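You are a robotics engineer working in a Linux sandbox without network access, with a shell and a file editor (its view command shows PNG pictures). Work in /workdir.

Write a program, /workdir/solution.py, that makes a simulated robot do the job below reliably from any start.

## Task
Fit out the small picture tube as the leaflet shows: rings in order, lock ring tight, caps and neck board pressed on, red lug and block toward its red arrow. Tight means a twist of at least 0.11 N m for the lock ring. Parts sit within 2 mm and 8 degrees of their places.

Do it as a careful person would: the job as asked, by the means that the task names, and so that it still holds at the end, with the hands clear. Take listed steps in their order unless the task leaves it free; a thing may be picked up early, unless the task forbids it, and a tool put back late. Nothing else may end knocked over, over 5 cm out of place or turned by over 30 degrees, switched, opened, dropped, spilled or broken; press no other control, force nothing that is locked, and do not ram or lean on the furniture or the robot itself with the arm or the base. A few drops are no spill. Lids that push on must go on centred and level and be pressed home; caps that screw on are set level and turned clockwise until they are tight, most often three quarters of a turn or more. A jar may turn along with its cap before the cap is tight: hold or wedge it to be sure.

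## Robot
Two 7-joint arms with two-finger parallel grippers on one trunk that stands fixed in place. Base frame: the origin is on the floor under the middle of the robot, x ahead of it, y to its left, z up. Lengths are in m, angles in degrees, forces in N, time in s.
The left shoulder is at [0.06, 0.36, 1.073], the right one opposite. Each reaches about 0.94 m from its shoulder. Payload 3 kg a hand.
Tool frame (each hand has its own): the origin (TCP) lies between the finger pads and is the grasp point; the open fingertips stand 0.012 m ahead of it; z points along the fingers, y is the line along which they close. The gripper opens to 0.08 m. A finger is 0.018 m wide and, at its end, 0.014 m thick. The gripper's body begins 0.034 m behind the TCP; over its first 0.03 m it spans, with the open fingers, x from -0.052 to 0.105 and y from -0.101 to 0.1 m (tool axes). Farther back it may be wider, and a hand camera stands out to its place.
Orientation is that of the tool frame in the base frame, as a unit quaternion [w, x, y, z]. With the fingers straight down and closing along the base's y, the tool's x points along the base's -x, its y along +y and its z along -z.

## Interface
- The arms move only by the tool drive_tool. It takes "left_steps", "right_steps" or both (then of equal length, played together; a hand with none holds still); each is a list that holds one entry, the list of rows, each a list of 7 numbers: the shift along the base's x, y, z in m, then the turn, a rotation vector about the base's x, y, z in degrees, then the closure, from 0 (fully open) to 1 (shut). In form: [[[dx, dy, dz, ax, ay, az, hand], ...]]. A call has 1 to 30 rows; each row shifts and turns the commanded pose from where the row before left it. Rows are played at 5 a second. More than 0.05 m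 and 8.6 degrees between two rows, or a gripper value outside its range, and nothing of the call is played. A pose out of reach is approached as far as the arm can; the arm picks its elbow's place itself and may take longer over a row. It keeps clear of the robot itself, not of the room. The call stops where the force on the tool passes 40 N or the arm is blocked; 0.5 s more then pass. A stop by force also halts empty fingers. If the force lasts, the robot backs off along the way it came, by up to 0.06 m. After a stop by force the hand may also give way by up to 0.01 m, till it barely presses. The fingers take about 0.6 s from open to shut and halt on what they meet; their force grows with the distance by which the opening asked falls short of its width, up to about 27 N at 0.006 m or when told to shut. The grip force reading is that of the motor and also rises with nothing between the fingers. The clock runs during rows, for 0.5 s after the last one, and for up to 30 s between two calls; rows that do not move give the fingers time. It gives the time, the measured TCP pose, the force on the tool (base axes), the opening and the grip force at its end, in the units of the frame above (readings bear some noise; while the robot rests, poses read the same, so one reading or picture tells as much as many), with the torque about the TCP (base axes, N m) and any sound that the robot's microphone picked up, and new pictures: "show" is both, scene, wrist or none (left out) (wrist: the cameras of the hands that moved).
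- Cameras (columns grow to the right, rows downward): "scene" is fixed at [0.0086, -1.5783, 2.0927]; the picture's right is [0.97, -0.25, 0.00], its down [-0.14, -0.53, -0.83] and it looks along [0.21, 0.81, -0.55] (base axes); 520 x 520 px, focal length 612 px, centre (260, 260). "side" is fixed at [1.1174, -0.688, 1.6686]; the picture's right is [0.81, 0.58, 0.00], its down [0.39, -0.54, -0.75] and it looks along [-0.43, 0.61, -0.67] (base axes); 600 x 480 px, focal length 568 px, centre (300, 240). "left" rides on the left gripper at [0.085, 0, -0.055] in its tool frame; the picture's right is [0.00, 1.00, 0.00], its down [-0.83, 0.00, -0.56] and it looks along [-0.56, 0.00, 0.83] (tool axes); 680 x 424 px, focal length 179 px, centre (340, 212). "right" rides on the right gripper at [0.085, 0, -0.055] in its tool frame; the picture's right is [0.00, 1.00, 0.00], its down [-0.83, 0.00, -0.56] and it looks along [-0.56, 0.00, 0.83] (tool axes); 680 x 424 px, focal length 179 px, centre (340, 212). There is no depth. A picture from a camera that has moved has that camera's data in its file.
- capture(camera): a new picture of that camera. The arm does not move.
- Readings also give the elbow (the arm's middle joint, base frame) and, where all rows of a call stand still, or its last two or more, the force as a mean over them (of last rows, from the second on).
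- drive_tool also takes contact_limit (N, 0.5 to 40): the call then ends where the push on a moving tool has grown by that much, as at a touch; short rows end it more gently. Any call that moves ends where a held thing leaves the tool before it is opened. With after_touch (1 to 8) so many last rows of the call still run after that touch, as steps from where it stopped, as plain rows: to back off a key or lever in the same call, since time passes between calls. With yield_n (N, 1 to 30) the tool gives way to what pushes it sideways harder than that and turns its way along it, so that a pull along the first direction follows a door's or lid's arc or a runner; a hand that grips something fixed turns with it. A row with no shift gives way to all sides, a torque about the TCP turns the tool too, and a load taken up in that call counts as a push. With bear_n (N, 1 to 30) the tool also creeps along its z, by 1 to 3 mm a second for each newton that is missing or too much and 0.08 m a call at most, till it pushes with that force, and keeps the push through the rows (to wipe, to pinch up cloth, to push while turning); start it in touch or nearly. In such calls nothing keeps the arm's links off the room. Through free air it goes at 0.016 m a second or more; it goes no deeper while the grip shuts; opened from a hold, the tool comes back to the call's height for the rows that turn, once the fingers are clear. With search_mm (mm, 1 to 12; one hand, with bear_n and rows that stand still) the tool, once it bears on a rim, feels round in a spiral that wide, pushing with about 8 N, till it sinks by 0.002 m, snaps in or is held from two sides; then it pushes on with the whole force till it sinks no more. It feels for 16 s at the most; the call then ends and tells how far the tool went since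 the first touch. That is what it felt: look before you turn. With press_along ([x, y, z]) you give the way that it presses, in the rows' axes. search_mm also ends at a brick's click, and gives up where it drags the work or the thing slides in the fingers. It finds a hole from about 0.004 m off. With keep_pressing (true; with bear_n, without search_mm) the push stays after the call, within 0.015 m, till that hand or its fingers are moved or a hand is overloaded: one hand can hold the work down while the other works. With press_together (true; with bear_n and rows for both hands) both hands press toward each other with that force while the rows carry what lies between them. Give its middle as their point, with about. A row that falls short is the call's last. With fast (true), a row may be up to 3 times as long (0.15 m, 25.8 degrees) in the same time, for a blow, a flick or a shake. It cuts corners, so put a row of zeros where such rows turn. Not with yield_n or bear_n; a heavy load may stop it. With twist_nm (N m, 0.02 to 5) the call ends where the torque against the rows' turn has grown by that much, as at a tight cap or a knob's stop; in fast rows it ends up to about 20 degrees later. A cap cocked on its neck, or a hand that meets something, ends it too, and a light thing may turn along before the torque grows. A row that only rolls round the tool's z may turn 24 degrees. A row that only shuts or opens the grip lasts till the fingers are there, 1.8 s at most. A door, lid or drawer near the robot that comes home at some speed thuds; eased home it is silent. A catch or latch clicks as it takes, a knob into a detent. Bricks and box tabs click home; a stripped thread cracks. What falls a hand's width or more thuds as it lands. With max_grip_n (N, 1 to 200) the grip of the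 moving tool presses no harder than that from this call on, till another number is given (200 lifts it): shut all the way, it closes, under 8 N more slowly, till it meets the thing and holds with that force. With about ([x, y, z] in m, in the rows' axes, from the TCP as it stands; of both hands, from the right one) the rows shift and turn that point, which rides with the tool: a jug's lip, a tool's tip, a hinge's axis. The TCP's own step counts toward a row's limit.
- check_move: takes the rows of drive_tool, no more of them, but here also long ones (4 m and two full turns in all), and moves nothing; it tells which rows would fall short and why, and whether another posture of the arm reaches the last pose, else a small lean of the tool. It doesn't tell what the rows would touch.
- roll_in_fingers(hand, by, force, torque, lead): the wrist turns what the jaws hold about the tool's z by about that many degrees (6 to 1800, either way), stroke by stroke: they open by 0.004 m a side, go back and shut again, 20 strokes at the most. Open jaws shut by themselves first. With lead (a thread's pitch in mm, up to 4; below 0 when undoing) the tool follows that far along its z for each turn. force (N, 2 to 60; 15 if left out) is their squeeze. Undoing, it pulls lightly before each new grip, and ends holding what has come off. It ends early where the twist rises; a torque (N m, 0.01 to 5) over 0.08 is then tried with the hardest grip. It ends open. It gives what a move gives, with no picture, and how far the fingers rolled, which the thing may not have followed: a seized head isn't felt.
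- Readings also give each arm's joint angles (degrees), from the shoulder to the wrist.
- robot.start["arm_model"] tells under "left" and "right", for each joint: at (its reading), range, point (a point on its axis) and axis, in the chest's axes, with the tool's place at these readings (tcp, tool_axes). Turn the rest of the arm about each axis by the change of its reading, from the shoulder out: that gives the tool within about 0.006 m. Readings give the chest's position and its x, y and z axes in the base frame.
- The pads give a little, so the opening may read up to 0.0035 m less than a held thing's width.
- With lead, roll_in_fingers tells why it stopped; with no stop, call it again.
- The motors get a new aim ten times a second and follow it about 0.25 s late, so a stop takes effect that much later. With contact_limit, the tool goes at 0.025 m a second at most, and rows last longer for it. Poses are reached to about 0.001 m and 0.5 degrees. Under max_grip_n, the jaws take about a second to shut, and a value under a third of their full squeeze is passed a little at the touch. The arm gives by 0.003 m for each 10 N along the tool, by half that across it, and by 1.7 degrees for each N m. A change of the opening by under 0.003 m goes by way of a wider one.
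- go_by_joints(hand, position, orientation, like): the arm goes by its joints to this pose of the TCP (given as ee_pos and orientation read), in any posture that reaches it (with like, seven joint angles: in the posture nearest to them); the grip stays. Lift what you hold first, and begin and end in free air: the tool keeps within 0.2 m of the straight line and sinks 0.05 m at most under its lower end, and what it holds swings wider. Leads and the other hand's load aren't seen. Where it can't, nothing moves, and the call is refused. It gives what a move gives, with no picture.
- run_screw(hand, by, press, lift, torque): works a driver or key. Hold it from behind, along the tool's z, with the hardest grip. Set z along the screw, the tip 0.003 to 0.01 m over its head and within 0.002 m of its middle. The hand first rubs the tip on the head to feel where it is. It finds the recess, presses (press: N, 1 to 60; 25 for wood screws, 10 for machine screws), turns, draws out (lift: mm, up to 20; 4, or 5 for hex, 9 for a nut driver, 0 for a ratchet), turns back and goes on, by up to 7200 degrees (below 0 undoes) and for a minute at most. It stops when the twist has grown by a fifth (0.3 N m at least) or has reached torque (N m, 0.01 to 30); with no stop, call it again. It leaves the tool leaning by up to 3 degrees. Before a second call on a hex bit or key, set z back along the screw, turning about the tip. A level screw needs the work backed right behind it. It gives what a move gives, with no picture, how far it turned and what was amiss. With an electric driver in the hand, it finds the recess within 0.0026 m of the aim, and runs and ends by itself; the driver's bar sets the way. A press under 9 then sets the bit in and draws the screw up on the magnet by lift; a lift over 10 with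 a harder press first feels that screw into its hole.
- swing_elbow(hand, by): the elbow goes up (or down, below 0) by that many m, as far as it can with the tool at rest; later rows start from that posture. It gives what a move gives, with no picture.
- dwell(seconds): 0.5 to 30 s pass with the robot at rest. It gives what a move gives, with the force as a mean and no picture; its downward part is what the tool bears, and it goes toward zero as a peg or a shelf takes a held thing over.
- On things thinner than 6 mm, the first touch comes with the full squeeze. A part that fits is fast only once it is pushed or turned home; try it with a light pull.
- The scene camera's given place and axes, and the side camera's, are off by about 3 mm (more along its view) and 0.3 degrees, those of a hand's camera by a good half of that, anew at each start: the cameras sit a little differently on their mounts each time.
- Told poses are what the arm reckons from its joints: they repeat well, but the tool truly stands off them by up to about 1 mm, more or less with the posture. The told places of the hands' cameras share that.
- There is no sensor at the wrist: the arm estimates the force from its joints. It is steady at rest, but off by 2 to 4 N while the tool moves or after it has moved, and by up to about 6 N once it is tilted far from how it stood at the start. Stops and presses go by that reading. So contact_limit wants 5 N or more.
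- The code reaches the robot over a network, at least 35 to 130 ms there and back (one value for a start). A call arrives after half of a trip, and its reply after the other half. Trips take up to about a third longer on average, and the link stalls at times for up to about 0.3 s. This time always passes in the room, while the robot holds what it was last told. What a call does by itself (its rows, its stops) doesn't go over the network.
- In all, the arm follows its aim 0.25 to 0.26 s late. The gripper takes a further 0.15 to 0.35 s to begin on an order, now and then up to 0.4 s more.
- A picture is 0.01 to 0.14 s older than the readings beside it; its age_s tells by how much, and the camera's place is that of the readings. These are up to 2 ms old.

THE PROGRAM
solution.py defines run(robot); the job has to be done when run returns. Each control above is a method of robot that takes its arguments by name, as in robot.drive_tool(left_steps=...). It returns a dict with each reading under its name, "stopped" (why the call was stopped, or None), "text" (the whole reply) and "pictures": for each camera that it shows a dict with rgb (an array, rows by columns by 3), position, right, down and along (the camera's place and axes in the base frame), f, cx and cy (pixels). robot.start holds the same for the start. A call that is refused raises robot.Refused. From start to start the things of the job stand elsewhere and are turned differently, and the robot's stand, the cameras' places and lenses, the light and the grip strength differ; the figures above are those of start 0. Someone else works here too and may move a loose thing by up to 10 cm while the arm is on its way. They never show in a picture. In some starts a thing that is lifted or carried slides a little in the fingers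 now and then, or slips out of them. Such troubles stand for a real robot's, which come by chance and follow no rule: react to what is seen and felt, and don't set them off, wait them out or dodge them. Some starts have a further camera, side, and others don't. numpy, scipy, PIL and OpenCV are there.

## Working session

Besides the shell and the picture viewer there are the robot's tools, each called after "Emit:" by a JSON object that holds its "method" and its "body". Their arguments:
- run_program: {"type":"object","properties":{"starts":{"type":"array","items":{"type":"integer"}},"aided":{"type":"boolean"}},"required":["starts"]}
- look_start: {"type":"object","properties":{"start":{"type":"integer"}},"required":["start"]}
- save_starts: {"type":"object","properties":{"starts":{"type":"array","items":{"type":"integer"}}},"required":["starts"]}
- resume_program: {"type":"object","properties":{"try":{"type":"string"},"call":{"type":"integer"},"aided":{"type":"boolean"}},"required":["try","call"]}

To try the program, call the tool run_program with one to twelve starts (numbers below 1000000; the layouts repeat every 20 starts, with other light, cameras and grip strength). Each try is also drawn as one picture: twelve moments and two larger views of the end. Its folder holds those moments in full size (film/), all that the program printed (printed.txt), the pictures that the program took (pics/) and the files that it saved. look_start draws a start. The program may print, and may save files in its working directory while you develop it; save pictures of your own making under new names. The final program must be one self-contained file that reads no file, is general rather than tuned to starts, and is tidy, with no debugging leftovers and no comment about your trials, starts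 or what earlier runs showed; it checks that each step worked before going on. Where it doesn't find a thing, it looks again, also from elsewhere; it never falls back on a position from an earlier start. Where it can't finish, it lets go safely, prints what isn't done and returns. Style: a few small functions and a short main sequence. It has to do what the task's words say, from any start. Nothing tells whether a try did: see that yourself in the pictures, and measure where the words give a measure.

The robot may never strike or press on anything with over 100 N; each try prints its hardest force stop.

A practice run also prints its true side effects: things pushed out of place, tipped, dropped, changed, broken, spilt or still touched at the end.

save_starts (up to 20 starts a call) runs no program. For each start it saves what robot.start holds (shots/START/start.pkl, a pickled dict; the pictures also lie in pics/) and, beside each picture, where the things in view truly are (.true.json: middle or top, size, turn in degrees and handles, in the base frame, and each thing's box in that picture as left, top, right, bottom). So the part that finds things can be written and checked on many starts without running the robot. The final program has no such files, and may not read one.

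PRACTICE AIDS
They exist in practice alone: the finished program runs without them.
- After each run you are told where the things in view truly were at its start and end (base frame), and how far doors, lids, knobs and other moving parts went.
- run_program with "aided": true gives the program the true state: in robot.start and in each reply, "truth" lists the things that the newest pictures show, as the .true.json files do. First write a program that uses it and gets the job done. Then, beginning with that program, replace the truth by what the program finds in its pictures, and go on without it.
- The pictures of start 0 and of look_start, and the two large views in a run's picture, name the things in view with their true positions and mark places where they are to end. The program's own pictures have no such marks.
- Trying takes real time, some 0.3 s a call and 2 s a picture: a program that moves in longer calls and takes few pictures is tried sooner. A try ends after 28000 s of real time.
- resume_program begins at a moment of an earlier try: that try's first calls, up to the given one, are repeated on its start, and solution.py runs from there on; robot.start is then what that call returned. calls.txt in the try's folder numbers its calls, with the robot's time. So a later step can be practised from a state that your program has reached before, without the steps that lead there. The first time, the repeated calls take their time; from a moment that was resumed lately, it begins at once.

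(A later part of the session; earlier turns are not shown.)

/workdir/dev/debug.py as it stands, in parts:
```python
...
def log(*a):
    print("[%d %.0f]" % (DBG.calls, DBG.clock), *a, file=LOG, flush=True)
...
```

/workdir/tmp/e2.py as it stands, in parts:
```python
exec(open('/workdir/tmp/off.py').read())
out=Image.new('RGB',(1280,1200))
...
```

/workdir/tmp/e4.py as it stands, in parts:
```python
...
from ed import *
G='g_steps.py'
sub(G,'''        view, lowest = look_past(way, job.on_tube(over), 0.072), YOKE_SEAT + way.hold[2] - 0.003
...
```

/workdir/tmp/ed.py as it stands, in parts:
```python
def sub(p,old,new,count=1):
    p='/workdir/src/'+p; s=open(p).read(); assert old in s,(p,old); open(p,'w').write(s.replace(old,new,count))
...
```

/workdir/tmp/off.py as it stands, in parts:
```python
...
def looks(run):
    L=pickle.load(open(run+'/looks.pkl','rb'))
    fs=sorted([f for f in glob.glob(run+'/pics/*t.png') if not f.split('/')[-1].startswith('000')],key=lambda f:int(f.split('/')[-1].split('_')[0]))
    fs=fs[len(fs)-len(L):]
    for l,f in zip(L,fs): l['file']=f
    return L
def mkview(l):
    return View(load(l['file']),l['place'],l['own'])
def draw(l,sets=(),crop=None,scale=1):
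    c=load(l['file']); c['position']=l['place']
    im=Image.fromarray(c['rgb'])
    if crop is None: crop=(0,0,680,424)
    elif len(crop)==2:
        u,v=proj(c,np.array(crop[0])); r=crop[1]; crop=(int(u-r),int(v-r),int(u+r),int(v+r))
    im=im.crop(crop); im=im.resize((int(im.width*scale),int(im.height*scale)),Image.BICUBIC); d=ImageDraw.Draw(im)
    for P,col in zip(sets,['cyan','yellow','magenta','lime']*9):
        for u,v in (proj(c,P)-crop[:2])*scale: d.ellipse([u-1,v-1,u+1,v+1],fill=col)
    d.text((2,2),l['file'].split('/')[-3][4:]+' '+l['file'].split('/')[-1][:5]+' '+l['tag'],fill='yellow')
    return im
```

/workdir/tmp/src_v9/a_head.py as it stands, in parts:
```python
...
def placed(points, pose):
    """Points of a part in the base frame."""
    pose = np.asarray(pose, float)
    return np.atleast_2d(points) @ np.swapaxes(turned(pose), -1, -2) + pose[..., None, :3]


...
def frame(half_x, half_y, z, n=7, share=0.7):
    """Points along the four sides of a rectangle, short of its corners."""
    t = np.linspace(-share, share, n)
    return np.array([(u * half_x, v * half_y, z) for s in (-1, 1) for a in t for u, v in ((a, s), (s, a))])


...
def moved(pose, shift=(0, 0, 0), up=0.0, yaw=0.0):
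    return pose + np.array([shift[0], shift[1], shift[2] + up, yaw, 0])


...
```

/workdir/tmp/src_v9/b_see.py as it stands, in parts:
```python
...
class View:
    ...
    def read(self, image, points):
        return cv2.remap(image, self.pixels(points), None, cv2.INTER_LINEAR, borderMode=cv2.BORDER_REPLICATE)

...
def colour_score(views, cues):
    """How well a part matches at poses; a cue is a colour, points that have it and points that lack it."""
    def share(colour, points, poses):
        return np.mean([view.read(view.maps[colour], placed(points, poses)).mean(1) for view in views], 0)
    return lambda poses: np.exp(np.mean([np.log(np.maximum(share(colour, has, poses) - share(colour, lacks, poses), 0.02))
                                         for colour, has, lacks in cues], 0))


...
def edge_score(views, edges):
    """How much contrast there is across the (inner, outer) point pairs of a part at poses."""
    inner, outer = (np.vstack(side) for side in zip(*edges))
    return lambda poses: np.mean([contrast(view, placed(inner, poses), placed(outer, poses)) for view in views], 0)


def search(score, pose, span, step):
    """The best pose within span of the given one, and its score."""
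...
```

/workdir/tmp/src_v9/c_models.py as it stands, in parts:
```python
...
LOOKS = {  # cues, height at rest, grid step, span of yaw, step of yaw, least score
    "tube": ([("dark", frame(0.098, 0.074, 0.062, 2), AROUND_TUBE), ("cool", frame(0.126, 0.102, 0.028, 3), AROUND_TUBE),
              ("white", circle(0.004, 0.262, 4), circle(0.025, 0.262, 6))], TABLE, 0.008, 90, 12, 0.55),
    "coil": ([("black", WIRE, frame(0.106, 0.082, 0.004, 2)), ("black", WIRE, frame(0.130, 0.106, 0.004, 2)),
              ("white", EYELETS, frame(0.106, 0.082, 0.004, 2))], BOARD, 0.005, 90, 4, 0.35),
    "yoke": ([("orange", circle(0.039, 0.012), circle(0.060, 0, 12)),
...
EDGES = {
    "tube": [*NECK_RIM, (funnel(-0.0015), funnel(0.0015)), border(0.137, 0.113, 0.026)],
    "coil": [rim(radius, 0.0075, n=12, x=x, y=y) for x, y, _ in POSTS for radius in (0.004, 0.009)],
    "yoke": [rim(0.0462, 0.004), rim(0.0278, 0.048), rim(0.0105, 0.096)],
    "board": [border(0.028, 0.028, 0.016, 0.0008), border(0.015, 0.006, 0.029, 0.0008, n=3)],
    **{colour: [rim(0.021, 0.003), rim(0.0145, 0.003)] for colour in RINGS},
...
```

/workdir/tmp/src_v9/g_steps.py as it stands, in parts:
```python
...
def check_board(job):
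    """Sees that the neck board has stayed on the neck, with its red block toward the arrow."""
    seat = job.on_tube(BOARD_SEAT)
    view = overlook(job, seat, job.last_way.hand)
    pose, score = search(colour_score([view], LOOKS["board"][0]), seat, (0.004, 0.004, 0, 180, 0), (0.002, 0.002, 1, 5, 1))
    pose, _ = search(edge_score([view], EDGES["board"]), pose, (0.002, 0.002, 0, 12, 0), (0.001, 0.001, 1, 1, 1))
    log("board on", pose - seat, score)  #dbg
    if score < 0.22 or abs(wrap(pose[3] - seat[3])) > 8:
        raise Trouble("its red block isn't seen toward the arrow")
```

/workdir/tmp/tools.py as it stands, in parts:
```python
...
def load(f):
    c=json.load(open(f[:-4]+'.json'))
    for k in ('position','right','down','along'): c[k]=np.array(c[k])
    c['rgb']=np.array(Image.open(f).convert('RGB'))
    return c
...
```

View /workdir/tmp/b139.png

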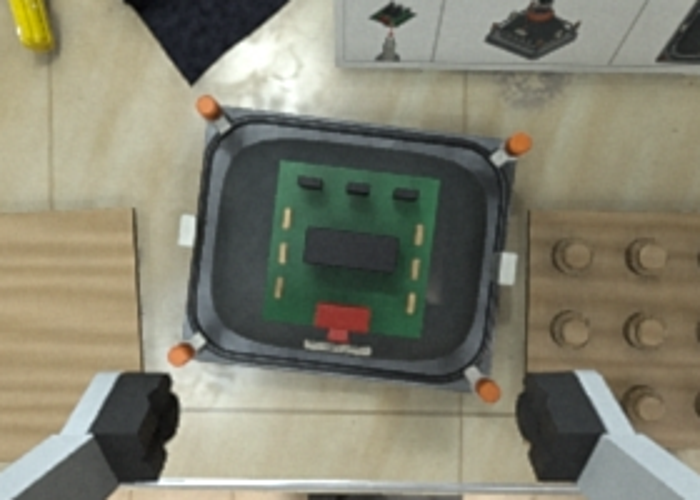

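```bash
cd /workdir && cat > tmp/b2.py <<'EOF'
exec(open('/workdir/tmp/off.py').read())
l=looks('runs/034_start139')[-1]; print(l['file'],l['place'],load(l['file'])['position']); view=mkview(l)
seat=np.array([0.749,0.119,1.148,-96,0])
for dx in (-0.003,0,0.003):
  for dy in (-0.003,0.003):
    s=moved(seat,(dx,dy,0))
    p1, score = search(colour_score([view], LOOKS["board"][0]), s, (0.004, 0.004, 0, 180, 0), (0.002, 0.002, 1, 5, 1))
    p2, e = search(edge_score([view], EDGES["board"]), p1, (0.002, 0.002, 0, 12, 0), (0.001, 0.001, 1, 1, 1))
    p3, e3 = search(edge_score([view], EDGES["board"]), p1, (0.006, 0.006, 0, 12, 0), (0.001, 0.001, 1, 1, 1))
    print(p1-seat,'%.2f'%score,p2-seat,'%.2f'%e,p3-seat,'%.2f'%e3)
P=lambda p:placed(np.vstack([frame(0.028,0.028,0.016),frame(0.015,0.006,0.029)]),p)
draw(l,[P(p2),P(p3)],(280,160,400,260),6).save('tmp/b139.png')
EOF
python3 tmp/b2.py
```

```text
runs/034_start139/pics/767_left.png [0.7497 0.1196 1.319 ] [0.7499 0.1194 1.3189]
[ 0.0003 -0.0006  0.     -8.2812  0.    ] 0.68 [ 0.0012  0.0003  0.     -0.2188  0.    ] 0.28 [ 0.0012  0.0003  0.     -0.2188  0.    ] 0.28
[ 0.0003 -0.0006  0.     -8.2812  0.    ] 0.68 [ 0.0012  0.0003  0.     -0.2188  0.    ] 0.28 [ 0.0012  0.0003  0.     -0.2188  0.    ] 0.28
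[ 0.0003 -0.0006  0.     -8.2812  0.    ] 0.68 [ 0.0012  0.0003  0.     -0.2188  0.    ] 0.28 [ 0.0012  0.0003  0.     -0.2188  0.    ] 0.28
[-0.0024  0.0038  0.     -0.3125  0.    ] 0.67 [-0.004   0.001   0.     -0.1562  0.    ] 0.23 [ 0.0012  0.0003  0.     -0.2188  0.    ] 0.28
[ 0.0003 -0.0006  0.     -8.2812  0.    ] 0.68 [ 0.0012  0.0003  0.     -0.2188  0.    ] 0.28 [ 0.0012  0.0003  0.     -0.2188  0.    ] 0.28
[ 0.0003 -0.0006  0.     -8.2812  0.    ] 0.68 [ 0.0012  0.0003  0.     -0.2188  0.    ] 0.28 [ 0.0012  0.0003  0.     -0.2188  0.    ] 0.28
```

View /workdir/tmp/b139.png

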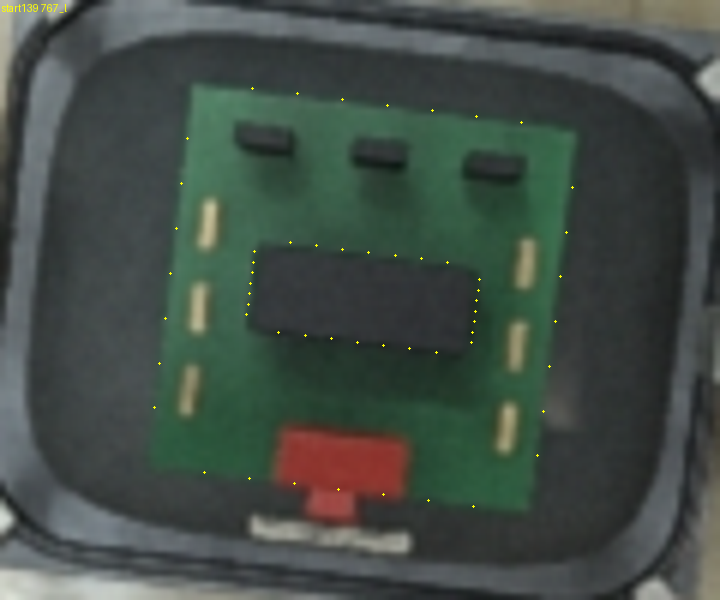

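```bash
cd /workdir && python3 - <<'EOF'
import sys; sys.path.insert(0,'/workdir/tmp')
from ed import *
sub('g_steps.py','pose, (0.002, 0.002, 0, 12, 0), (0.001, 0.001, 1, 1, 1))\n    log("board on"','pose, (0.006, 0.006, 0, 16, 0), (0.001, 0.001, 1, 1, 1))\n    log("board on"')
EOF
./mk.sh && python3 tmp/lint.py; rm -rf tmp/src_v9; cp -r src tmp/src_v9; cp solution.py tmp/solution_v9.py; tail -45 solution.py
```

```text
1527 solution.py
undefined []
unused ['__init__', 'run', '_']
long []
            return release(job)
    raise Trouble("the neck board didn't snap on")


def check_board(job):
    """Sees that the neck board has stayed on the neck, with its red block toward the arrow."""
    seat = job.on_tube(BOARD_SEAT)
    view = overlook(job, seat, job.last_way.hand)
    pose, score = search(colour_score([view], LOOKS["board"][0]), seat, (0.004, 0.004, 0, 180, 0), (0.002, 0.002, 1, 5, 1))
    pose, _ = search(edge_score([view], EDGES["board"]), pose, (0.006, 0.006, 0, 16, 0), (0.001, 0.001, 1, 1, 1))
    if score < 0.22 or abs(wrap(pose[3] - seat[3])) > 8:
        raise Trouble("its red block isn't seen toward the arrow")


# ---------------------------------------------------------------- the job

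STEPS = [("finding the parts", survey), ("the coil", fit_coil), *[("a cap", fit_cap)] * 4, ("the yoke", fit_yoke),
         *[(f"a {colour} ring", partial(fit_ring, place=place)) for place, colour in enumerate(RING_ORDER)],
         ("tightening the lock ring", tighten), ("turning the lug to the arrow", align_lug),
         ("the neck board", fit_board), ("checking the neck board", check_board)]


def attempt(job, name, step):
    """Does a step, starting afresh after trouble, and tells whether it got done."""
    job.mishaps = []
    for _ in range(7):
        try:
            if job.mishaps:
                start_afresh(job)
            step(job)
            return True
        except Trouble as trouble:
            print(f"Trouble with {name}: {trouble}.")
            job.mishaps += [hand.pose for hand in job.hands]
    return False


def run(robot):
    job = Job(robot)
    to_do = list(itertools.dropwhile(lambda step: attempt(job, *step), STEPS))
    try:
        let_go(job)
    except Trouble as trouble:
        print(f"The hands may not be clear: {trouble}.")
    print("Not done: " + ", ".join(name for name, _ in to_do) + "." if to_do else "All done.")
```

Emit:
{"method": "run_program", "body": {"starts": [142,143,146,147,148,150,155,157,158,159,160,165]}}

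```text
start 142: the program ran to its end; ended at 1192 s after 749 calls; force stops 0; side effects: none; picture: runs/036_start142/film.png
truly, at the start (base frame, m): small picture tube middle [0.538, 0.134, 1.031], turned -85.0 degrees; degaussing coil middle [0.512, 0.463, 0.92], turned -88.0 degrees; small yoke middle [0.509, 0.505, 0.955], turned -88.0 degrees; magnet ring middle [0.53, -0.153, 0.919], turned -9.0 degrees; magnet ring middle [0.598, -0.085, 0.919], turned 0.0 degrees; spacer ring middle [0.462, -0.221, 0.919], turned -90.0 degrees; magnet ring middle [0.462, -0.085, 0.919], turned -9.0 degrees; magnet ring middle [0.53, -0.221, 0.919], turned 0.0 degrees; spacer ring middle [0.598, -0.153, 0.919], turned -90.0 degrees; magnet ring middle [0.53, -0.085, 0.919], turned -9.0 degrees; magnet ring middle [0.462, -0.153, 0.919], turned 0.0 degrees; push-on cap middle [0.403, -0.245, 0.908], turned -169.0 degrees; push-on cap middle [0.549, -0.372, 0.908], turned 142.0 degrees; push-on cap middle [0.415, -0.349, 0.908], turned -163.0 degrees; push-on cap middle [0.385, -0.113, 0.908], turned 41.0 degrees; lock ring middle [0.598, -0.221, 0.923], turned -90.0 degrees
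truly, at the end (base frame, m): small picture tube middle [0.536, 0.134, 1.031], turned -85.0 degrees; degaussing coil middle [0.536, 0.134, 0.972], turned -85.0 degrees; small yoke middle [0.531, 0.134, 1.069], turned -85.0 degrees; magnet ring middle [0.535, 0.134, 1.081], turned 62.0 degrees; magnet ring middle [0.535, 0.134, 1.084], turned -39.0 degrees; spacer ring middle [0.535, 0.134, 1.087], turned -39.0 degrees; magnet ring middle [0.535, 0.134, 1.09], turned -41.0 degrees; magnet ring middle [0.535, 0.134, 1.093], turned 28.0 degrees; spacer ring middle [0.535, 0.134, 1.096], turned -44.0 degrees; magnet ring middle [0.535, 0.134, 1.102], turned -44.0 degrees; magnet ring middle [0.535, 0.134, 1.099], turned 46.0 degrees; push-on cap middle [0.62, 0.261, 0.977], turned 68.0 degrees; push-on cap middle [0.431, 0.244, 0.977], turned -132.0 degrees; push-on cap middle [0.451, 0.007, 0.977], turned -62.0 degrees; push-on cap middle [0.641, 0.024, 0.977], turned 30.0 degrees; lock ring middle [0.535, 0.134, 1.109], turned -51.0 degrees
All done.

start 143: the program ran to its end; ended at 1444 s after 921 calls; force stops 0; side effects: none; picture: runs/036_start143/film.png
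truly, at the start (base frame, m): small picture tube middle [0.674, 0.282, 1.031], turned -92.0 degrees; degaussing coil middle [0.672, 0.608, 0.92], turned -87.0 degrees; small yoke middle [0.669, 0.649, 0.955], turned -87.0 degrees; magnet ring middle [0.697, 0.004, 0.919], turned -8.0 degrees; magnet ring middle [0.764, 0.073, 0.919], turned 1.0 degrees; spacer ring middle [0.631, -0.065, 0.919], turned -89.0 degrees; magnet ring middle [0.628, 0.071, 0.919], turned -8.0 degrees; magnet ring middle [0.699, -0.064, 0.919], turned 1.0 degrees; spacer ring middle [0.765, 0.005, 0.919], turned -89.0 degrees; magnet ring middle [0.696, 0.072, 0.919], turned -8.0 degrees; magnet ring middle [0.629, 0.003, 0.919], turned 1.0 degrees; push-on cap middle [0.616, -0.224, 0.908], turned 66.0 degrees; push-on cap middle [0.53, 0.231, 0.908], turned 166.0 degrees; push-on cap middle [0.549, -0.05, 0.908], turned 20.0 degrees; push-on cap middle [0.693, -0.205, 0.908], turned -84.0 degrees; lock ring middle [0.767, -0.063, 0.923], turned -89.0 degrees
truly, at the end (base frame, m): small picture tube middle [0.67, 0.28, 1.031], turned -92.0 degrees; degaussing coil middle [0.67, 0.28, 0.972], turned -92.0 degrees; small yoke middle [0.665, 0.281, 1.069], turned -94.0 degrees; magnet ring middle [0.669, 0.281, 1.084], turned -40.0 degrees; magnet ring middle [0.67, 0.28, 1.081], turned -40.0 degrees; spacer ring middle [0.67, 0.281, 1.087], turned -110.0 degrees; magnet ring middle [0.67, 0.281, 1.09], turned -39.0 degrees; spacer ring middle [0.67, 0.281, 1.096], turned -120.0 degrees; magnet ring middle [0.67, 0.281, 1.102], turned -30.0 degrees; magnet ring middle [0.67, 0.281, 1.099], turned 29.0 degrees; push-on cap middle [0.579, 0.403, 0.977], turned 109.0 degrees; push-on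 cap middle [0.769, 0.396, 0.977], turned 144.0 degrees; push-on cap middle [0.76, 0.158, 0.977], turned 77.0 degrees; push-on cap middle [0.57, 0.165, 0.977], turned 43.0 degrees; lock ring middle [0.67, 0.281, 1.109], turned -83.0 degrees; small neck board middle [0.67, 0.281, 1.163], turned -93.0 degrees
Trouble with a cap: the cap didn't snap on.
Trouble with a cap: the cap didn't snap on.
All done.

start 146: the program ran to its end; ended at 1141 s after 718 calls; force stops 0; side effects: none; picture: runs/036_start146/film.png
truly, at the start (base frame, m): small picture tube middle [0.675, 0.226, 1.031], turned -95.0 degrees; degaussing coil middle [0.613, 0.576, 0.92], turned -91.0 degrees; small yoke middle [0.612, 0.618, 0.955], turned -91.0 degrees; magnet ring middle [0.63, -0.053, 0.919], turned -9.0 degrees; magnet ring middle [0.698, 0.015, 0.919], turned 0.0 degrees; spacer ring middle [0.562, -0.121, 0.919], turned -90.0 degrees; magnet ring middle [0.562, 0.015, 0.919], turned -9.0 degrees; magnet ring middle [0.63, -0.121, 0.919], turned 0.0 degrees; spacer ring middle [0.698, -0.053, 0.919], turned -90.0 degrees; magnet ring middle [0.63, 0.015, 0.919], turned -9.0 degrees; magnet ring middle [0.562, -0.053, 0.919], turned 0.0 degrees; push-on cap middle [0.627, -0.248, 0.908], turned 55.0 degrees; push-on cap middle [0.67, -0.25, 0.908], turned -17.0 degrees; push-on cap middle [0.561, -0.285, 0.908], turned -166.0 degrees; push-on cap middle [0.534, -0.172, 0.916], turned 169.0 degrees; lock ring middle [0.698, -0.121, 0.923], turned -90.0 degrees
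truly, at the end (base frame, m): small picture tube middle [0.673, 0.227, 1.031], turned -94.0 degrees; degaussing coil middle [0.674, 0.228, 0.972], turned -94.0 degrees; small yoke middle [0.668, 0.227, 1.069], turned -95.0 degrees; magnet ring middle [0.673, 0.227, 1.084], turned -41.0 degrees; magnet ring middle [0.673, 0.227, 1.081], turned -29.0 degrees; spacer ring middle [0.673, 0.227, 1.087], turned -108.0 degrees; magnet ring middle [0.673, 0.226, 1.09], turned -37.0 degrees; magnet ring middle [0.673, 0.227, 1.093], turned 35.0 degrees; spacer ring middle [0.673, 0.227, 1.096], turned -123.0 degrees; magnet ring middle [0.673, 0.227, 1.102], turned -7.0 degrees; magnet ring middle [0.673, 0.227, 1.099], turned 38.0 degrees; push-on cap middle [0.759, 0.101, 0.977], turned 145.0 degrees; push-on cap middle [0.569, 0.115, 0.977], turned 139.0 degrees; push-on cap middle [0.777, 0.338, 0.977], turned -126.0 degrees; push-on cap middle [0.587, 0.353, 0.977], turned -134.0 degrees; lock ring middle [0.673, 0.227, 1.109], turned -78.0 degrees
All done.

start 147: the program ran to its end; ended at 1202 s after 676 calls; force stops 0; side effects: water bottle tipped; mount screw was pushed out of place; water bottle was pushed out of place; mount screw was pushed out of place; picture: runs/036_start147/film.png
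truly, at the start (base frame, m): small picture tube middle [0.687, 0.253, 1.031], turned 174.0 degrees; degaussing coil middle [0.624, 0.631, 0.92], turned -96.0 degrees; small yoke middle [0.627, 0.673, 0.955], turned -96.0 degrees; magnet ring middle [0.63, -0.003, 0.919], turned -9.0 degrees; magnet ring middle [0.698, 0.065, 0.919], turned 0.0 degrees; spacer ring middle [0.562, -0.071, 0.919], turned -90.0 degrees; magnet ring middle [0.562, 0.065, 0.919], turned -9.0 degrees; magnet ring middle [0.63, -0.071, 0.919], turned 0.0 degrees; spacer ring middle [0.698, -0.003, 0.919], turned -90.0 degrees; magnet ring middle [0.63, 0.065, 0.919], turned -9.0 degrees; magnet ring middle [0.562, -0.003, 0.919], turned 0.0 degrees; push-on cap middle [0.502, -0.149, 0.908], turned -153.0 degrees; push-on cap middle [0.754, -0.013, 0.908], turned -93.0 degrees; push-on cap middle [0.665, -0.182, 0.908], turned -54.0 degrees; push-on cap middle [0.752, -0.177, 0.908], turned 45.0 degrees; lock ring middle [0.698, -0.071, 0.923], turned -90.0 degrees
truly, at the end (base frame, m): small picture tube middle [0.654, 0.254, 1.031], turned 175.0 degrees; degaussing coil middle [0.653, 0.254, 0.972], turned 175.0 degrees; small yoke middle [0.627, 0.673, 0.955], turned -96.0 degrees; magnet ring middle [0.63, -0.003, 0.919], turned -9.0 degrees; magnet ring middle [0.698, 0.065, 0.919], turned 0.0 degrees; spacer ring middle [0.562, -0.071, 0.919], turned -90.0 degrees; magnet ring middle [0.562, 0.065, 0.919], turned -9.0 degrees; magnet ring middle [0.63, -0.071, 0.919], turned 0.0 degrees; spacer ring middle [0.698, -0.003, 0.919], turned -90.0 degrees; magnet ring middle [0.63, 0.065, 0.919], turned -9.0 degrees; magnet ring middle [0.562, -0.003, 0.919], turned 0.0 degrees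; push-on cap middle [0.543, 0.359, 0.977], turned -47.0 degrees; push-on cap middle [0.78, 0.338, 0.977], turned 167.0 degrees; push-on cap middle [0.527, 0.17, 0.977], turned 66.0 degrees; push-on cap middle [0.737, -0.252, 0.908], turned 4.0 degrees; lock ring middle [0.698, -0.071, 0.923], turned -90.0 degrees
Trouble with a cap: the fingers came down on something.
Trouble with a cap: the part doesn't stay where it was seen.
Trouble with a cap: the fingers came down on something.
Trouble with a cap: the fingers came down on something.
Trouble with a cap: the part doesn't stay where it was seen.
Trouble with a cap: the part doesn't stay where it was seen.
Trouble with a cap: the part doesn't stay where it was seen.
Not done: a cap, the yoke, a purple ring, a purple ring, a grey ring, a green ring, a green ring, a grey ring, a blue ring, a blue ring, a black ring, tightening the lock ring, turning the lug to the arrow, the neck board, checking the neck board.

start 148: the program ran to its end; ended at 1162 s after 716 calls; force stops 0; side effects: none; picture: runs/036_start148/film.png
truly, at the start (base frame, m): small picture tube middle [0.604, 0.186, 1.031], turned -92.0 degrees; degaussing coil middle [0.582, 0.495, 0.92], turned -91.0 degrees; small yoke middle [0.582, 0.537, 0.955], turned -91.0 degrees; magnet ring middle [0.59, -0.104, 0.919], turned -12.0 degrees; magnet ring middle [0.662, -0.04, 0.919], turned -3.0 degrees; spacer ring middle [0.518, -0.168, 0.919], turned -93.0 degrees; magnet ring middle [0.526, -0.032, 0.919], turned -12.0 degrees; magnet ring middle [0.586, -0.172, 0.919], turned -3.0 degrees; spacer ring middle [0.658, -0.108, 0.919], turned -93.0 degrees; magnet ring middle [0.594, -0.036, 0.919], turned -12.0 degrees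; magnet ring middle [0.522, -0.1, 0.919], turned -3.0 degrees; push-on cap middle [0.543, -0.248, 0.916], turned -10.0 degrees; push-on cap middle [0.445, -0.078, 0.908], turned 8.0 degrees; push-on cap middle [0.44, 0.036, 0.908], turned 10.0 degrees; push-on cap middle [0.479, -0.299, 0.908], turned 2.0 degrees; lock ring middle [0.654, -0.176, 0.923], turned -93.0 degrees
truly, at the end (base frame, m): small picture tube middle [0.604, 0.185, 1.031], turned -90.0 degrees; degaussing coil middle [0.603, 0.185, 0.972], turned -91.0 degrees; small yoke middle [0.599, 0.185, 1.069], turned -91.0 degrees; magnet ring middle [0.604, 0.185, 1.081], turned -41.0 degrees; magnet ring middle [0.603, 0.185, 1.084], turned -36.0 degrees; spacer ring middle [0.603, 0.185, 1.087], turned -19.0 degrees; magnet ring middle [0.603, 0.185, 1.09], turned -39.0 degrees; magnet ring middle [0.603, 0.185, 1.093], turned 20.0 degrees; spacer ring middle [0.603, 0.185, 1.096], turned -134.0 degrees; magnet ring middle [0.604, 0.185, 1.102], turned -39.0 degrees; magnet ring middle [0.603, 0.185, 1.099], turned 20.0 degrees; push-on cap middle [0.51, 0.305, 0.977], turned 121.0 degrees; push-on cap middle [0.7, 0.304, 0.977], turned -110.0 degrees; push-on cap middle [0.698, 0.066, 0.977], turned 38.0 degrees; push-on cap middle [0.508, 0.067, 0.977], turned 121.0 degrees; lock ring middle [0.604, 0.185, 1.109], turned -101.0 degrees
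All done.

start 150: the program ran to its end; ended at 831 s after 671 calls; force stops 0; side effects: none; picture: runs/036_start150/film.png
truly, at the start (base frame, m): small picture tube middle [0.554, 0.215, 1.031], turned -93.0 degrees; degaussing coil middle [0.522, 0.542, 0.92], turned -83.0 degrees; small yoke middle [0.516, 0.584, 0.955], turned -83.0 degrees; magnet ring middle [0.541, -0.056, 0.919], turned -13.0 degrees; magnet ring middle [0.613, 0.008, 0.919], turned -4.0 degrees; spacer ring middle [0.469, -0.119, 0.919], turned -94.0 degrees; magnet ring middle [0.478, 0.017, 0.919], turned -13.0 degrees; magnet ring middle [0.536, -0.124, 0.919], turned -4.0 degrees; spacer ring middle [0.609, -0.06, 0.919], turned -94.0 degrees; magnet ring middle [0.546, 0.012, 0.919], turned -13.0 degrees; magnet ring middle [0.473, -0.051, 0.919], turned -4.0 degrees; push-on cap middle [0.512, -0.284, 0.908], turned 176.0 degrees; push-on cap middle [0.63, -0.191, 0.916], turned -93.0 degrees; push-on cap middle [0.61, -0.288, 0.908], turned -119.0 degrees; lock ring middle [0.604, -0.128, 0.923], turned -94.0 degrees; small neck board middle [0.53, 0.483, 0.923], turned -83.0 degrees
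truly, at the end (base frame, m): small picture tube middle [0.554, 0.215, 1.031], turned -93.0 degrees; degaussing coil middle [0.522, 0.542, 0.92], turned -83.0 degrees; small yoke middle [0.516, 0.584, 0.955], turned -83.0 degrees; magnet ring middle [0.541, -0.056, 0.919], turned -13.0 degrees; magnet ring middle [0.613, 0.008, 0.919], turned -4.0 degrees; spacer ring middle [0.469, -0.119, 0.919], turned -94.0 degrees; magnet ring middle [0.478, 0.017, 0.919], turned -13.0 degrees; magnet ring middle [0.536, -0.124, 0.919], turned -4.0 degrees; spacer ring middle [0.609, -0.06, 0.919], turned -94.0 degrees; magnet ring middle [0.546, 0.012, 0.919], turned -13.0 degrees; magnet ring middle [0.473, -0.051, 0.919], turned -4.0 degrees; push-on cap middle [0.512, -0.284, 0.908], turned 176.0 degrees; push-on cap middle [0.63, -0.191, 0.916], turned -93.0 degrees; push-on cap middle [0.61, -0.288, 0.908], turned -119.0 degrees; lock ring middle [0.604, -0.128, 0.923], turned -94.0 degrees; small neck board middle [0.53, 0.483, 0.923], turned -83.0 degrees
Trouble with the coil: the part doesn't stay where it was seen.
Trouble with the coil: the part doesn't stay where it was seen.
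Trouble with the coil: the part doesn't stay where it was seen.
Trouble with the coil: the part doesn't stay where it was seen.
Trouble with the coil: the part doesn't stay where it was seen.
Trouble with the coil: the part doesn't stay where it was seen.
Trouble with the coil: the part doesn't stay where it was seen.
Not done: the coil, a cap, a cap, a cap, a cap, the yoke, a purple ring, a purple ring, a grey ring, a green ring, a green ring, a grey ring, a blue ring, a blue ring, a black ring, tightening the lock ring, turning the lug to the arrow, the neck board, checking the neck board.

start 155: the program ran to its end; ended at 1621 s after 1014 calls; force stops 0; side effects: none; picture: runs/036_start155/film.png
truly, at the start (base frame, m): small picture tube middle [0.706, 0.133, 1.031], turned -90.0 degrees; degaussing coil middle [0.685, 0.437, 0.92], turned -90.0 degrees; small yoke middle [0.684, 0.479, 0.955], turned -90.0 degrees; magnet ring middle [0.68, -0.153, 0.919], turned -9.0 degrees; magnet ring middle [0.748, -0.085, 0.919], turned 0.0 degrees; spacer ring middle [0.612, -0.221, 0.919], turned -90.0 degrees; magnet ring middle [0.612, -0.085, 0.919], turned -9.0 degrees; magnet ring middle [0.68, -0.221, 0.919], turned 0.0 degrees; spacer ring middle [0.748, -0.153, 0.919], turned -90.0 degrees; magnet ring middle [0.68, -0.085, 0.919], turned -9.0 degrees; magnet ring middle [0.612, -0.153, 0.919], turned 0.0 degrees; push-on cap middle [0.664, -0.364, 0.908], turned -48.0 degrees; push-on cap middle [0.661, -0.326, 0.908], turned 83.0 degrees; push-on cap middle [0.625, -0.353, 0.908], turned -24.0 degrees; push-on cap middle [0.707, -0.029, 0.908], turned 101.0 degrees; lock ring middle [0.748, -0.221, 0.923], turned -90.0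 degrees
truly, at the end (base frame, m): small picture tube middle [0.707, 0.133, 1.031], turned -90.0 degrees; degaussing coil middle [0.706, 0.133, 0.972], turned -90.0 degrees; small yoke middle [0.684, 0.479, 0.955], turned -90.0 degrees; magnet ring middle [0.68, -0.154, 0.919], turned -9.0 degrees; magnet ring middle [0.748, -0.085, 0.919], turned 0.0 degrees; spacer ring middle [0.612, -0.222, 0.919], turned -90.0 degrees; magnet ring middle [0.612, -0.086, 0.919], turned -9.0 degrees; magnet ring middle [0.676, -0.214, 0.92], turned 6.0 degrees; spacer ring middle [0.749, -0.153, 0.919], turned -90.0 degrees; magnet ring middle [0.68, -0.086, 0.919], turned -9.0 degrees; magnet ring middle [0.612, -0.154, 0.919], turned 0.0 degrees; push-on cap middle [0.611, 0.252, 0.977], turned 71.0 degrees; push-on cap middle [0.802, 0.014, 0.977], turned -157.0 degrees; push-on cap middle [0.652, -0.229, 0.918], turned 58.0 degrees; push-on cap middle [0.612, 0.014, 0.977], turned 48.0 degrees; lock ring middle [0.749, -0.221, 0.923], turned -90.0 degrees
Trouble with a cap: it slipped out of the fingers.
Trouble with a cap: it slipped out of the fingers.
Trouble with a cap: the part doesn't stay where it was seen.
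Trouble with a cap: the part doesn't stay where it was seen.
Trouble with a cap: the part doesn't stay where it was seen.
Trouble with a cap: the part doesn't stay where it was seen.
Trouble with a cap: the part doesn't stay where it was seen.
Trouble with a cap: the part isn't in the fingers as it should be.
Trouble with a cap: the part doesn't stay where it was seen.
Trouble with a cap: the part doesn't stay where it was seen.
Trouble with a cap: the part doesn't stay where it was seen.
Trouble with a cap: the part doesn't stay where it was seen.
Trouble with a cap: the part doesn't stay where it was seen.
Not done: a cap, the yoke, a purple ring, a purple ring, a grey ring, a green ring, a green ring, a grey ring, a blue ring, a blue ring, a black ring, tightening the lock ring, turning the lug to the arrow, the neck board, checking the neck board.

start 157: the program ran to its end; ended at 1439 s after 892 calls; force stops 0; side effects: none; picture: runs/036_start157/film.png
truly, at the start (base frame, m): small picture tube middle [0.678, 0.24, 1.031], turned -180.0 degrees; degaussing coil middle [0.624, 0.52, 0.92], turned -85.0 degrees; small yoke middle [0.619, 0.562, 0.955], turned -85.0 degrees; magnet ring middle [0.636, -0.047, 0.919], turned -11.0 degrees; magnet ring middle [0.706, 0.018, 0.919], turned -2.0 degrees; spacer ring middle [0.566, -0.113, 0.919], turned -92.0 degrees; magnet ring middle [0.57, 0.023, 0.919], turned -11.0 degrees; magnet ring middle [0.634, -0.115, 0.919], turned -2.0 degrees; spacer ring middle [0.704, -0.05, 0.919], turned -92.0 degrees; magnet ring middle [0.638, 0.021, 0.919], turned -11.0 degrees; magnet ring middle [0.568, -0.045, 0.919], turned -2.0 degrees; push-on cap middle [0.499, -0.076, 0.908], turned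 -41.0 degrees; push-on cap middle [0.633, -0.162, 0.916], turned -125.0 degrees; push-on cap middle [0.602, -0.223, 0.908], turned 3.0 degrees; push-on cap middle [0.71, -0.226, 0.908], turned 178.0 degrees; lock ring middle [0.702, -0.118, 0.923], turned -92.0 degrees
truly, at the end (base frame, m): small picture tube middle [0.677, 0.238, 1.031], turned -179.0 degrees; degaussing coil middle [0.678, 0.238, 0.972], turned 2.0 degrees; small yoke middle [0.677, 0.243, 1.069], turned 179.0 degrees; magnet ring middle [0.677, 0.238, 1.081], turned -9.0 degrees; magnet ring middle [0.677, 0.238, 1.084], turned -26.0 degrees; spacer ring middle [0.677, 0.238, 1.087], turned -97.0 degrees; magnet ring middle [0.677, 0.238, 1.09], turned -7.0 degrees; magnet ring middle [0.677, 0.238, 1.093], turned -7.0 degrees; spacer ring middle [0.677, 0.238, 1.096], turned -114.0 degrees; magnet ring middle [0.677, 0.238, 1.102], turned -10.0 degrees; magnet ring middle [0.677, 0.238, 1.099], turned 36.0 degrees; push-on cap middle [0.794, 0.336, 0.977], turned -78.0 degrees; push-on cap middle [0.561, 0.14, 0.977], turned -35.0 degrees; push-on cap middle [0.798, 0.146, 0.977], turned -154.0 degrees; push-on cap middle [0.556, 0.33, 0.977], turned 166.0 degrees; lock ring middle [0.677, 0.238, 1.109], turned -80.0 degrees
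All done.

start 158: the program ran to its end; ended at 1085 s after 701 calls; force stops 0; side effects: none; picture: runs/036_start158/film.png
truly, at the start (base frame, m): small picture tube middle [0.621, 0.226, 1.031], turned -86.0 degrees; degaussing coil middle [0.62, 0.541, 0.92], turned -84.0 degrees; small yoke middle [0.615, 0.583, 0.955], turned -84.0 degrees; magnet ring middle [0.63, -0.053, 0.919], turned -9.0 degrees; magnet ring middle [0.698, 0.015, 0.919], turned 0.0 degrees; spacer ring middle [0.562, -0.121, 0.919], turned -90.0 degrees; magnet ring middle [0.562, 0.015, 0.919], turned -9.0 degrees; magnet ring middle [0.63, -0.121, 0.919], turned 0.0 degrees; spacer ring middle [0.698, -0.053, 0.919], turned -90.0 degrees; magnet ring middle [0.63, 0.015, 0.919], turned -9.0 degrees; magnet ring middle [0.562, -0.053, 0.919], turned 0.0 degrees; push-on cap middle [0.651, -0.183, 0.916], turned 162.0 degrees; push-on cap middle [0.663, -0.242, 0.908], turned 149.0 degrees; push-on cap middle [0.508, -0.112, 0.908], turned -76.0 degrees; push-on cap middle [0.545, -0.27, 0.908], turned 77.0 degrees; lock ring middle [0.698, -0.121, 0.923], turned -90.0 degrees
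truly, at the end (base frame, m): small picture tube middle [0.622, 0.225, 1.031], turned -86.0 degrees; degaussing coil middle [0.621, 0.226, 0.972], turned -86.0 degrees; small yoke middle [0.617, 0.225, 1.069], turned -85.0 degrees; magnet ring middle [0.621, 0.225, 1.084], turned -45.0 degrees; magnet ring middle [0.622, 0.225, 1.081], turned -38.0 degrees; spacer ring middle [0.622, 0.225, 1.087], turned -105.0 degrees; magnet ring middle [0.621, 0.225, 1.09], turned -54.0 degrees; magnet ring middle [0.621, 0.225, 1.093], turned 26.0 degrees; spacer ring middle [0.621, 0.225, 1.096], turned -133.0 degrees; magnet ring middle [0.621, 0.225, 1.102], turned -40.0 degrees; magnet ring middle [0.621, 0.225, 1.099], turned 24.0 degrees; push-on cap middle [0.518, 0.337, 0.977], turned -27.0 degrees; push-on cap middle [0.535, 0.099, 0.977], turned -71.0 degrees; push-on cap middle [0.725, 0.113, 0.977], turned -34.0 degrees; push-on cap middle [0.708, 0.351, 0.977], turned 44.0 degrees; lock ring middle [0.622, 0.225, 1.109], turned -92.0 degrees
All done.

start 159: the program ran to its end; ended at 1190 s after 711 calls; force stops 0; side effects: none; picture: runs/036_start159/film.png
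truly, at the start (base frame, m): small picture tube middle [0.75, 0.118, 1.031], turned -96.0 degrees; degaussing coil middle [0.662, 0.451, 0.92], turned -86.0 degrees; small yoke middle [0.658, 0.493, 0.955], turned -86.0 degrees; magnet ring middle [0.68, -0.153, 0.919], turned -9.0 degrees; magnet ring middle [0.748, -0.085, 0.919], turned 0.0 degrees; spacer ring middle [0.612, -0.221, 0.919], turned -90.0 degrees; magnet ring middle [0.612, -0.085, 0.919], turned -9.0 degrees; magnet ring middle [0.68, -0.221, 0.919], turned 0.0 degrees; spacer ring middle [0.748, -0.153, 0.919], turned -90.0 degrees; magnet ring middle [0.68, -0.085, 0.919], turned -9.0 degrees; magnet ring middle [0.612, -0.153, 0.919], turned 0.0 degrees; push-on cap middle [0.733, -0.391, 0.908], turned -106.0 degrees; push-on cap middle [0.787, -0.273, 0.916], turned 139.0 degrees; push-on cap middle [0.585, -0.354, 0.908], turned 75.0 degrees; push-on cap middle [0.547, -0.014, 0.908], turned -177.0 degrees; lock ring middle [0.748, -0.221, 0.923], turned -90.0 degrees
truly, at the end (base frame, m): small picture tube middle [0.75, 0.118, 1.031], turned -96.0 degrees; degaussing coil middle [0.751, 0.117, 0.972], turned -96.0 degrees; small yoke middle [0.745, 0.118, 1.069], turned -96.0 degrees; magnet ring middle [0.75, 0.118, 1.081], turned 64.0 degrees; magnet ring middle [0.75, 0.118, 1.084], turned -34.0 degrees; spacer ring middle [0.75, 0.118, 1.087], turned -61.0 degrees; magnet ring middle [0.75, 0.118, 1.09], turned -48.0 degrees; magnet ring middle [0.75, 0.118, 1.093], turned 16.0 degrees; spacer ring middle [0.75, 0.118, 1.096], turned -47.0 degrees; magnet ring middle [0.75, 0.118, 1.102], turned -41.0 degrees; magnet ring middle [0.75, 0.118, 1.099], turned 14.0 degrees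; push-on cap middle [0.643, 0.009, 0.977], turned 17.0 degrees; push-on cap middle [0.832, -0.01, 0.977], turned 156.0 degrees; push-on cap middle [0.668, 0.246, 0.977], turned 160.0 degrees; push-on cap middle [0.857, 0.226, 0.977], turned -144.0 degrees; lock ring middle [0.75, 0.118, 1.109], turned -70.0 degrees
All done.

start 160: the program ran to its end; ended at 1288 s after 768 calls; force stops 0; side effects: none; picture: runs/036_start160/film.png
truly, at the start (base frame, m): small picture tube middle [0.768, 0.098, 1.031], turned 9.0 degrees; degaussing coil middle [0.721, 0.413, 0.92], turned -90.0 degrees; small yoke middle [0.719, 0.455, 0.955], turned -90.0 degrees; magnet ring middle [0.745, -0.197, 0.919], turned -7.0 degrees; magnet ring middle [0.811, -0.127, 0.919], turned 2.0 degrees; spacer ring middle [0.679, -0.267, 0.919], turned -88.0 degrees; magnet ring middle [0.675, -0.131, 0.919], turned -7.0 degrees; magnet ring middle [0.747, -0.265, 0.919], turned 2.0 degrees; spacer ring middle [0.813, -0.195, 0.919], turned -88.0 degrees; magnet ring middle [0.743, -0.129, 0.919], turned -7.0 degrees; magnet ring middle [0.677, -0.199, 0.919], turned 2.0 degrees; push-on cap middle [0.633, -0.428, 0.908], turned 24.0 degrees; push-on cap middle [0.617, -0.088, 0.908], turned 73.0 degrees; push-on cap middle [0.598, -0.307, 0.908], turned 35.0 degrees; push-on cap middle [0.607, -0.388, 0.908], turned 90.0 degrees; lock ring middle [0.815, -0.263, 0.923], turned -88.0 degrees
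truly, at the end (base frame, m): small picture tube middle [0.739, 0.093, 1.031], turned 10.0 degrees; degaussing coil middle [0.738, 0.093, 0.972], turned 10.0 degrees; small yoke middle [0.74, 0.089, 1.069], turned 10.0 degrees; magnet ring middle [0.739, 0.093, 1.084], turned 35.0 degrees; magnet ring middle [0.739, 0.093, 1.081], turned 50.0 degrees; spacer ring middle [0.739, 0.093, 1.087], turned -40.0 degrees; magnet ring middle [0.739, 0.094, 1.093], turned -119.0 degrees; magnet ring middle [0.739, 0.093, 1.09], turned 35.0 degrees; spacer ring middle [0.739, 0.094, 1.096], turned -60.0 degrees; magnet ring middle [0.739, 0.094, 1.102], turned 44.0 degrees; magnet ring middle [0.739, 0.094, 1.099], turned 18.0 degrees; push-on cap middle [0.638, -0.02, 0.977], turned 154.0 degrees; push-on cap middle [0.84, 0.207, 0.977], turned 96.0 degrees; push-on cap middle [0.606, 0.167, 0.977], turned 45.0 degrees; push-on cap middle [0.872, 0.02, 0.977], turned -139.0 degrees; lock ring middle [0.739, 0.094, 1.109], turned -81.0 degrees
Trouble with the neck board: it slipped out of the fingers.
All done.

start 165: the program ran to its end; ended at 1159 s after 735 calls; force stops 0; side effects: none; picture: runs/036_start165/film.png
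truly, at the start (base frame, m): small picture tube middle [0.73, 0.232, 1.031], turned -93.0 degrees; degaussing coil middle [0.712, 0.564, 0.92], turned -87.0 degrees; small yoke middle [0.709, 0.606, 0.955], turned -87.0 degrees; magnet ring middle [0.73, -0.053, 0.919], turned -9.0 degrees; magnet ring middle [0.798, 0.015, 0.919], turned 0.0 degrees; spacer ring middle [0.662, -0.121, 0.919], turned -90.0 degrees; magnet ring middle [0.662, 0.015, 0.919], turned -9.0 degrees; magnet ring middle [0.73, -0.121, 0.919], turned 0.0 degrees; spacer ring middle [0.798, -0.053, 0.919], turned -90.0 degrees; magnet ring middle [0.73, 0.015, 0.919], turned -9.0 degrees; magnet ring middle [0.662, -0.053, 0.919], turned 0.0 degrees; push-on cap middle [0.63, -0.266, 0.908], turned 14.0 degrees; push-on cap middle [0.601, -0.125, 0.908], turned -153.0 degrees; push-on cap middle [0.589, -0.168, 0.908], turned 25.0 degrees; push-on cap middle [0.779, -0.229, 0.908], turned -156.0 degrees; lock ring middle [0.798, -0.121, 0.923], turned -90.0 degrees
truly, at the end (base frame, m): small picture tube middle [0.729, 0.235, 1.031], turned -94.0 degrees; degaussing coil middle [0.729, 0.235, 0.972], turned -94.0 degrees; small yoke middle [0.724, 0.235, 1.069], turned -93.0 degrees; magnet ring middle [0.728, 0.234, 1.081], turned -21.0 degrees; magnet ring middle [0.729, 0.235, 1.084], turned -27.0 degrees; spacer ring middle [0.728, 0.235, 1.087], turned -96.0 degrees; magnet ring middle [0.728, 0.235, 1.09], turned -30.0 degrees; magnet ring middle [0.728, 0.235, 1.093], turned 36.0 degrees; spacer ring middle [0.728, 0.235, 1.096], turned -56.0 degrees; magnet ring middle [0.728, 0.235, 1.102], turned -14.0 degrees; magnet ring middle [0.728, 0.235, 1.099], turned 23.0 degrees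; push-on cap middle [0.814, 0.109, 0.977], turned 89.0 degrees; push-on cap middle [0.643, 0.361, 0.977], turned -37.0 degrees; push-on cap middle [0.833, 0.346, 0.977], turned -25.0 degrees; push-on cap middle [0.625, 0.123, 0.977], turned -72.0 degrees; lock ring middle [0.729, 0.235, 1.109], turned -79.0 degrees
All done.
```

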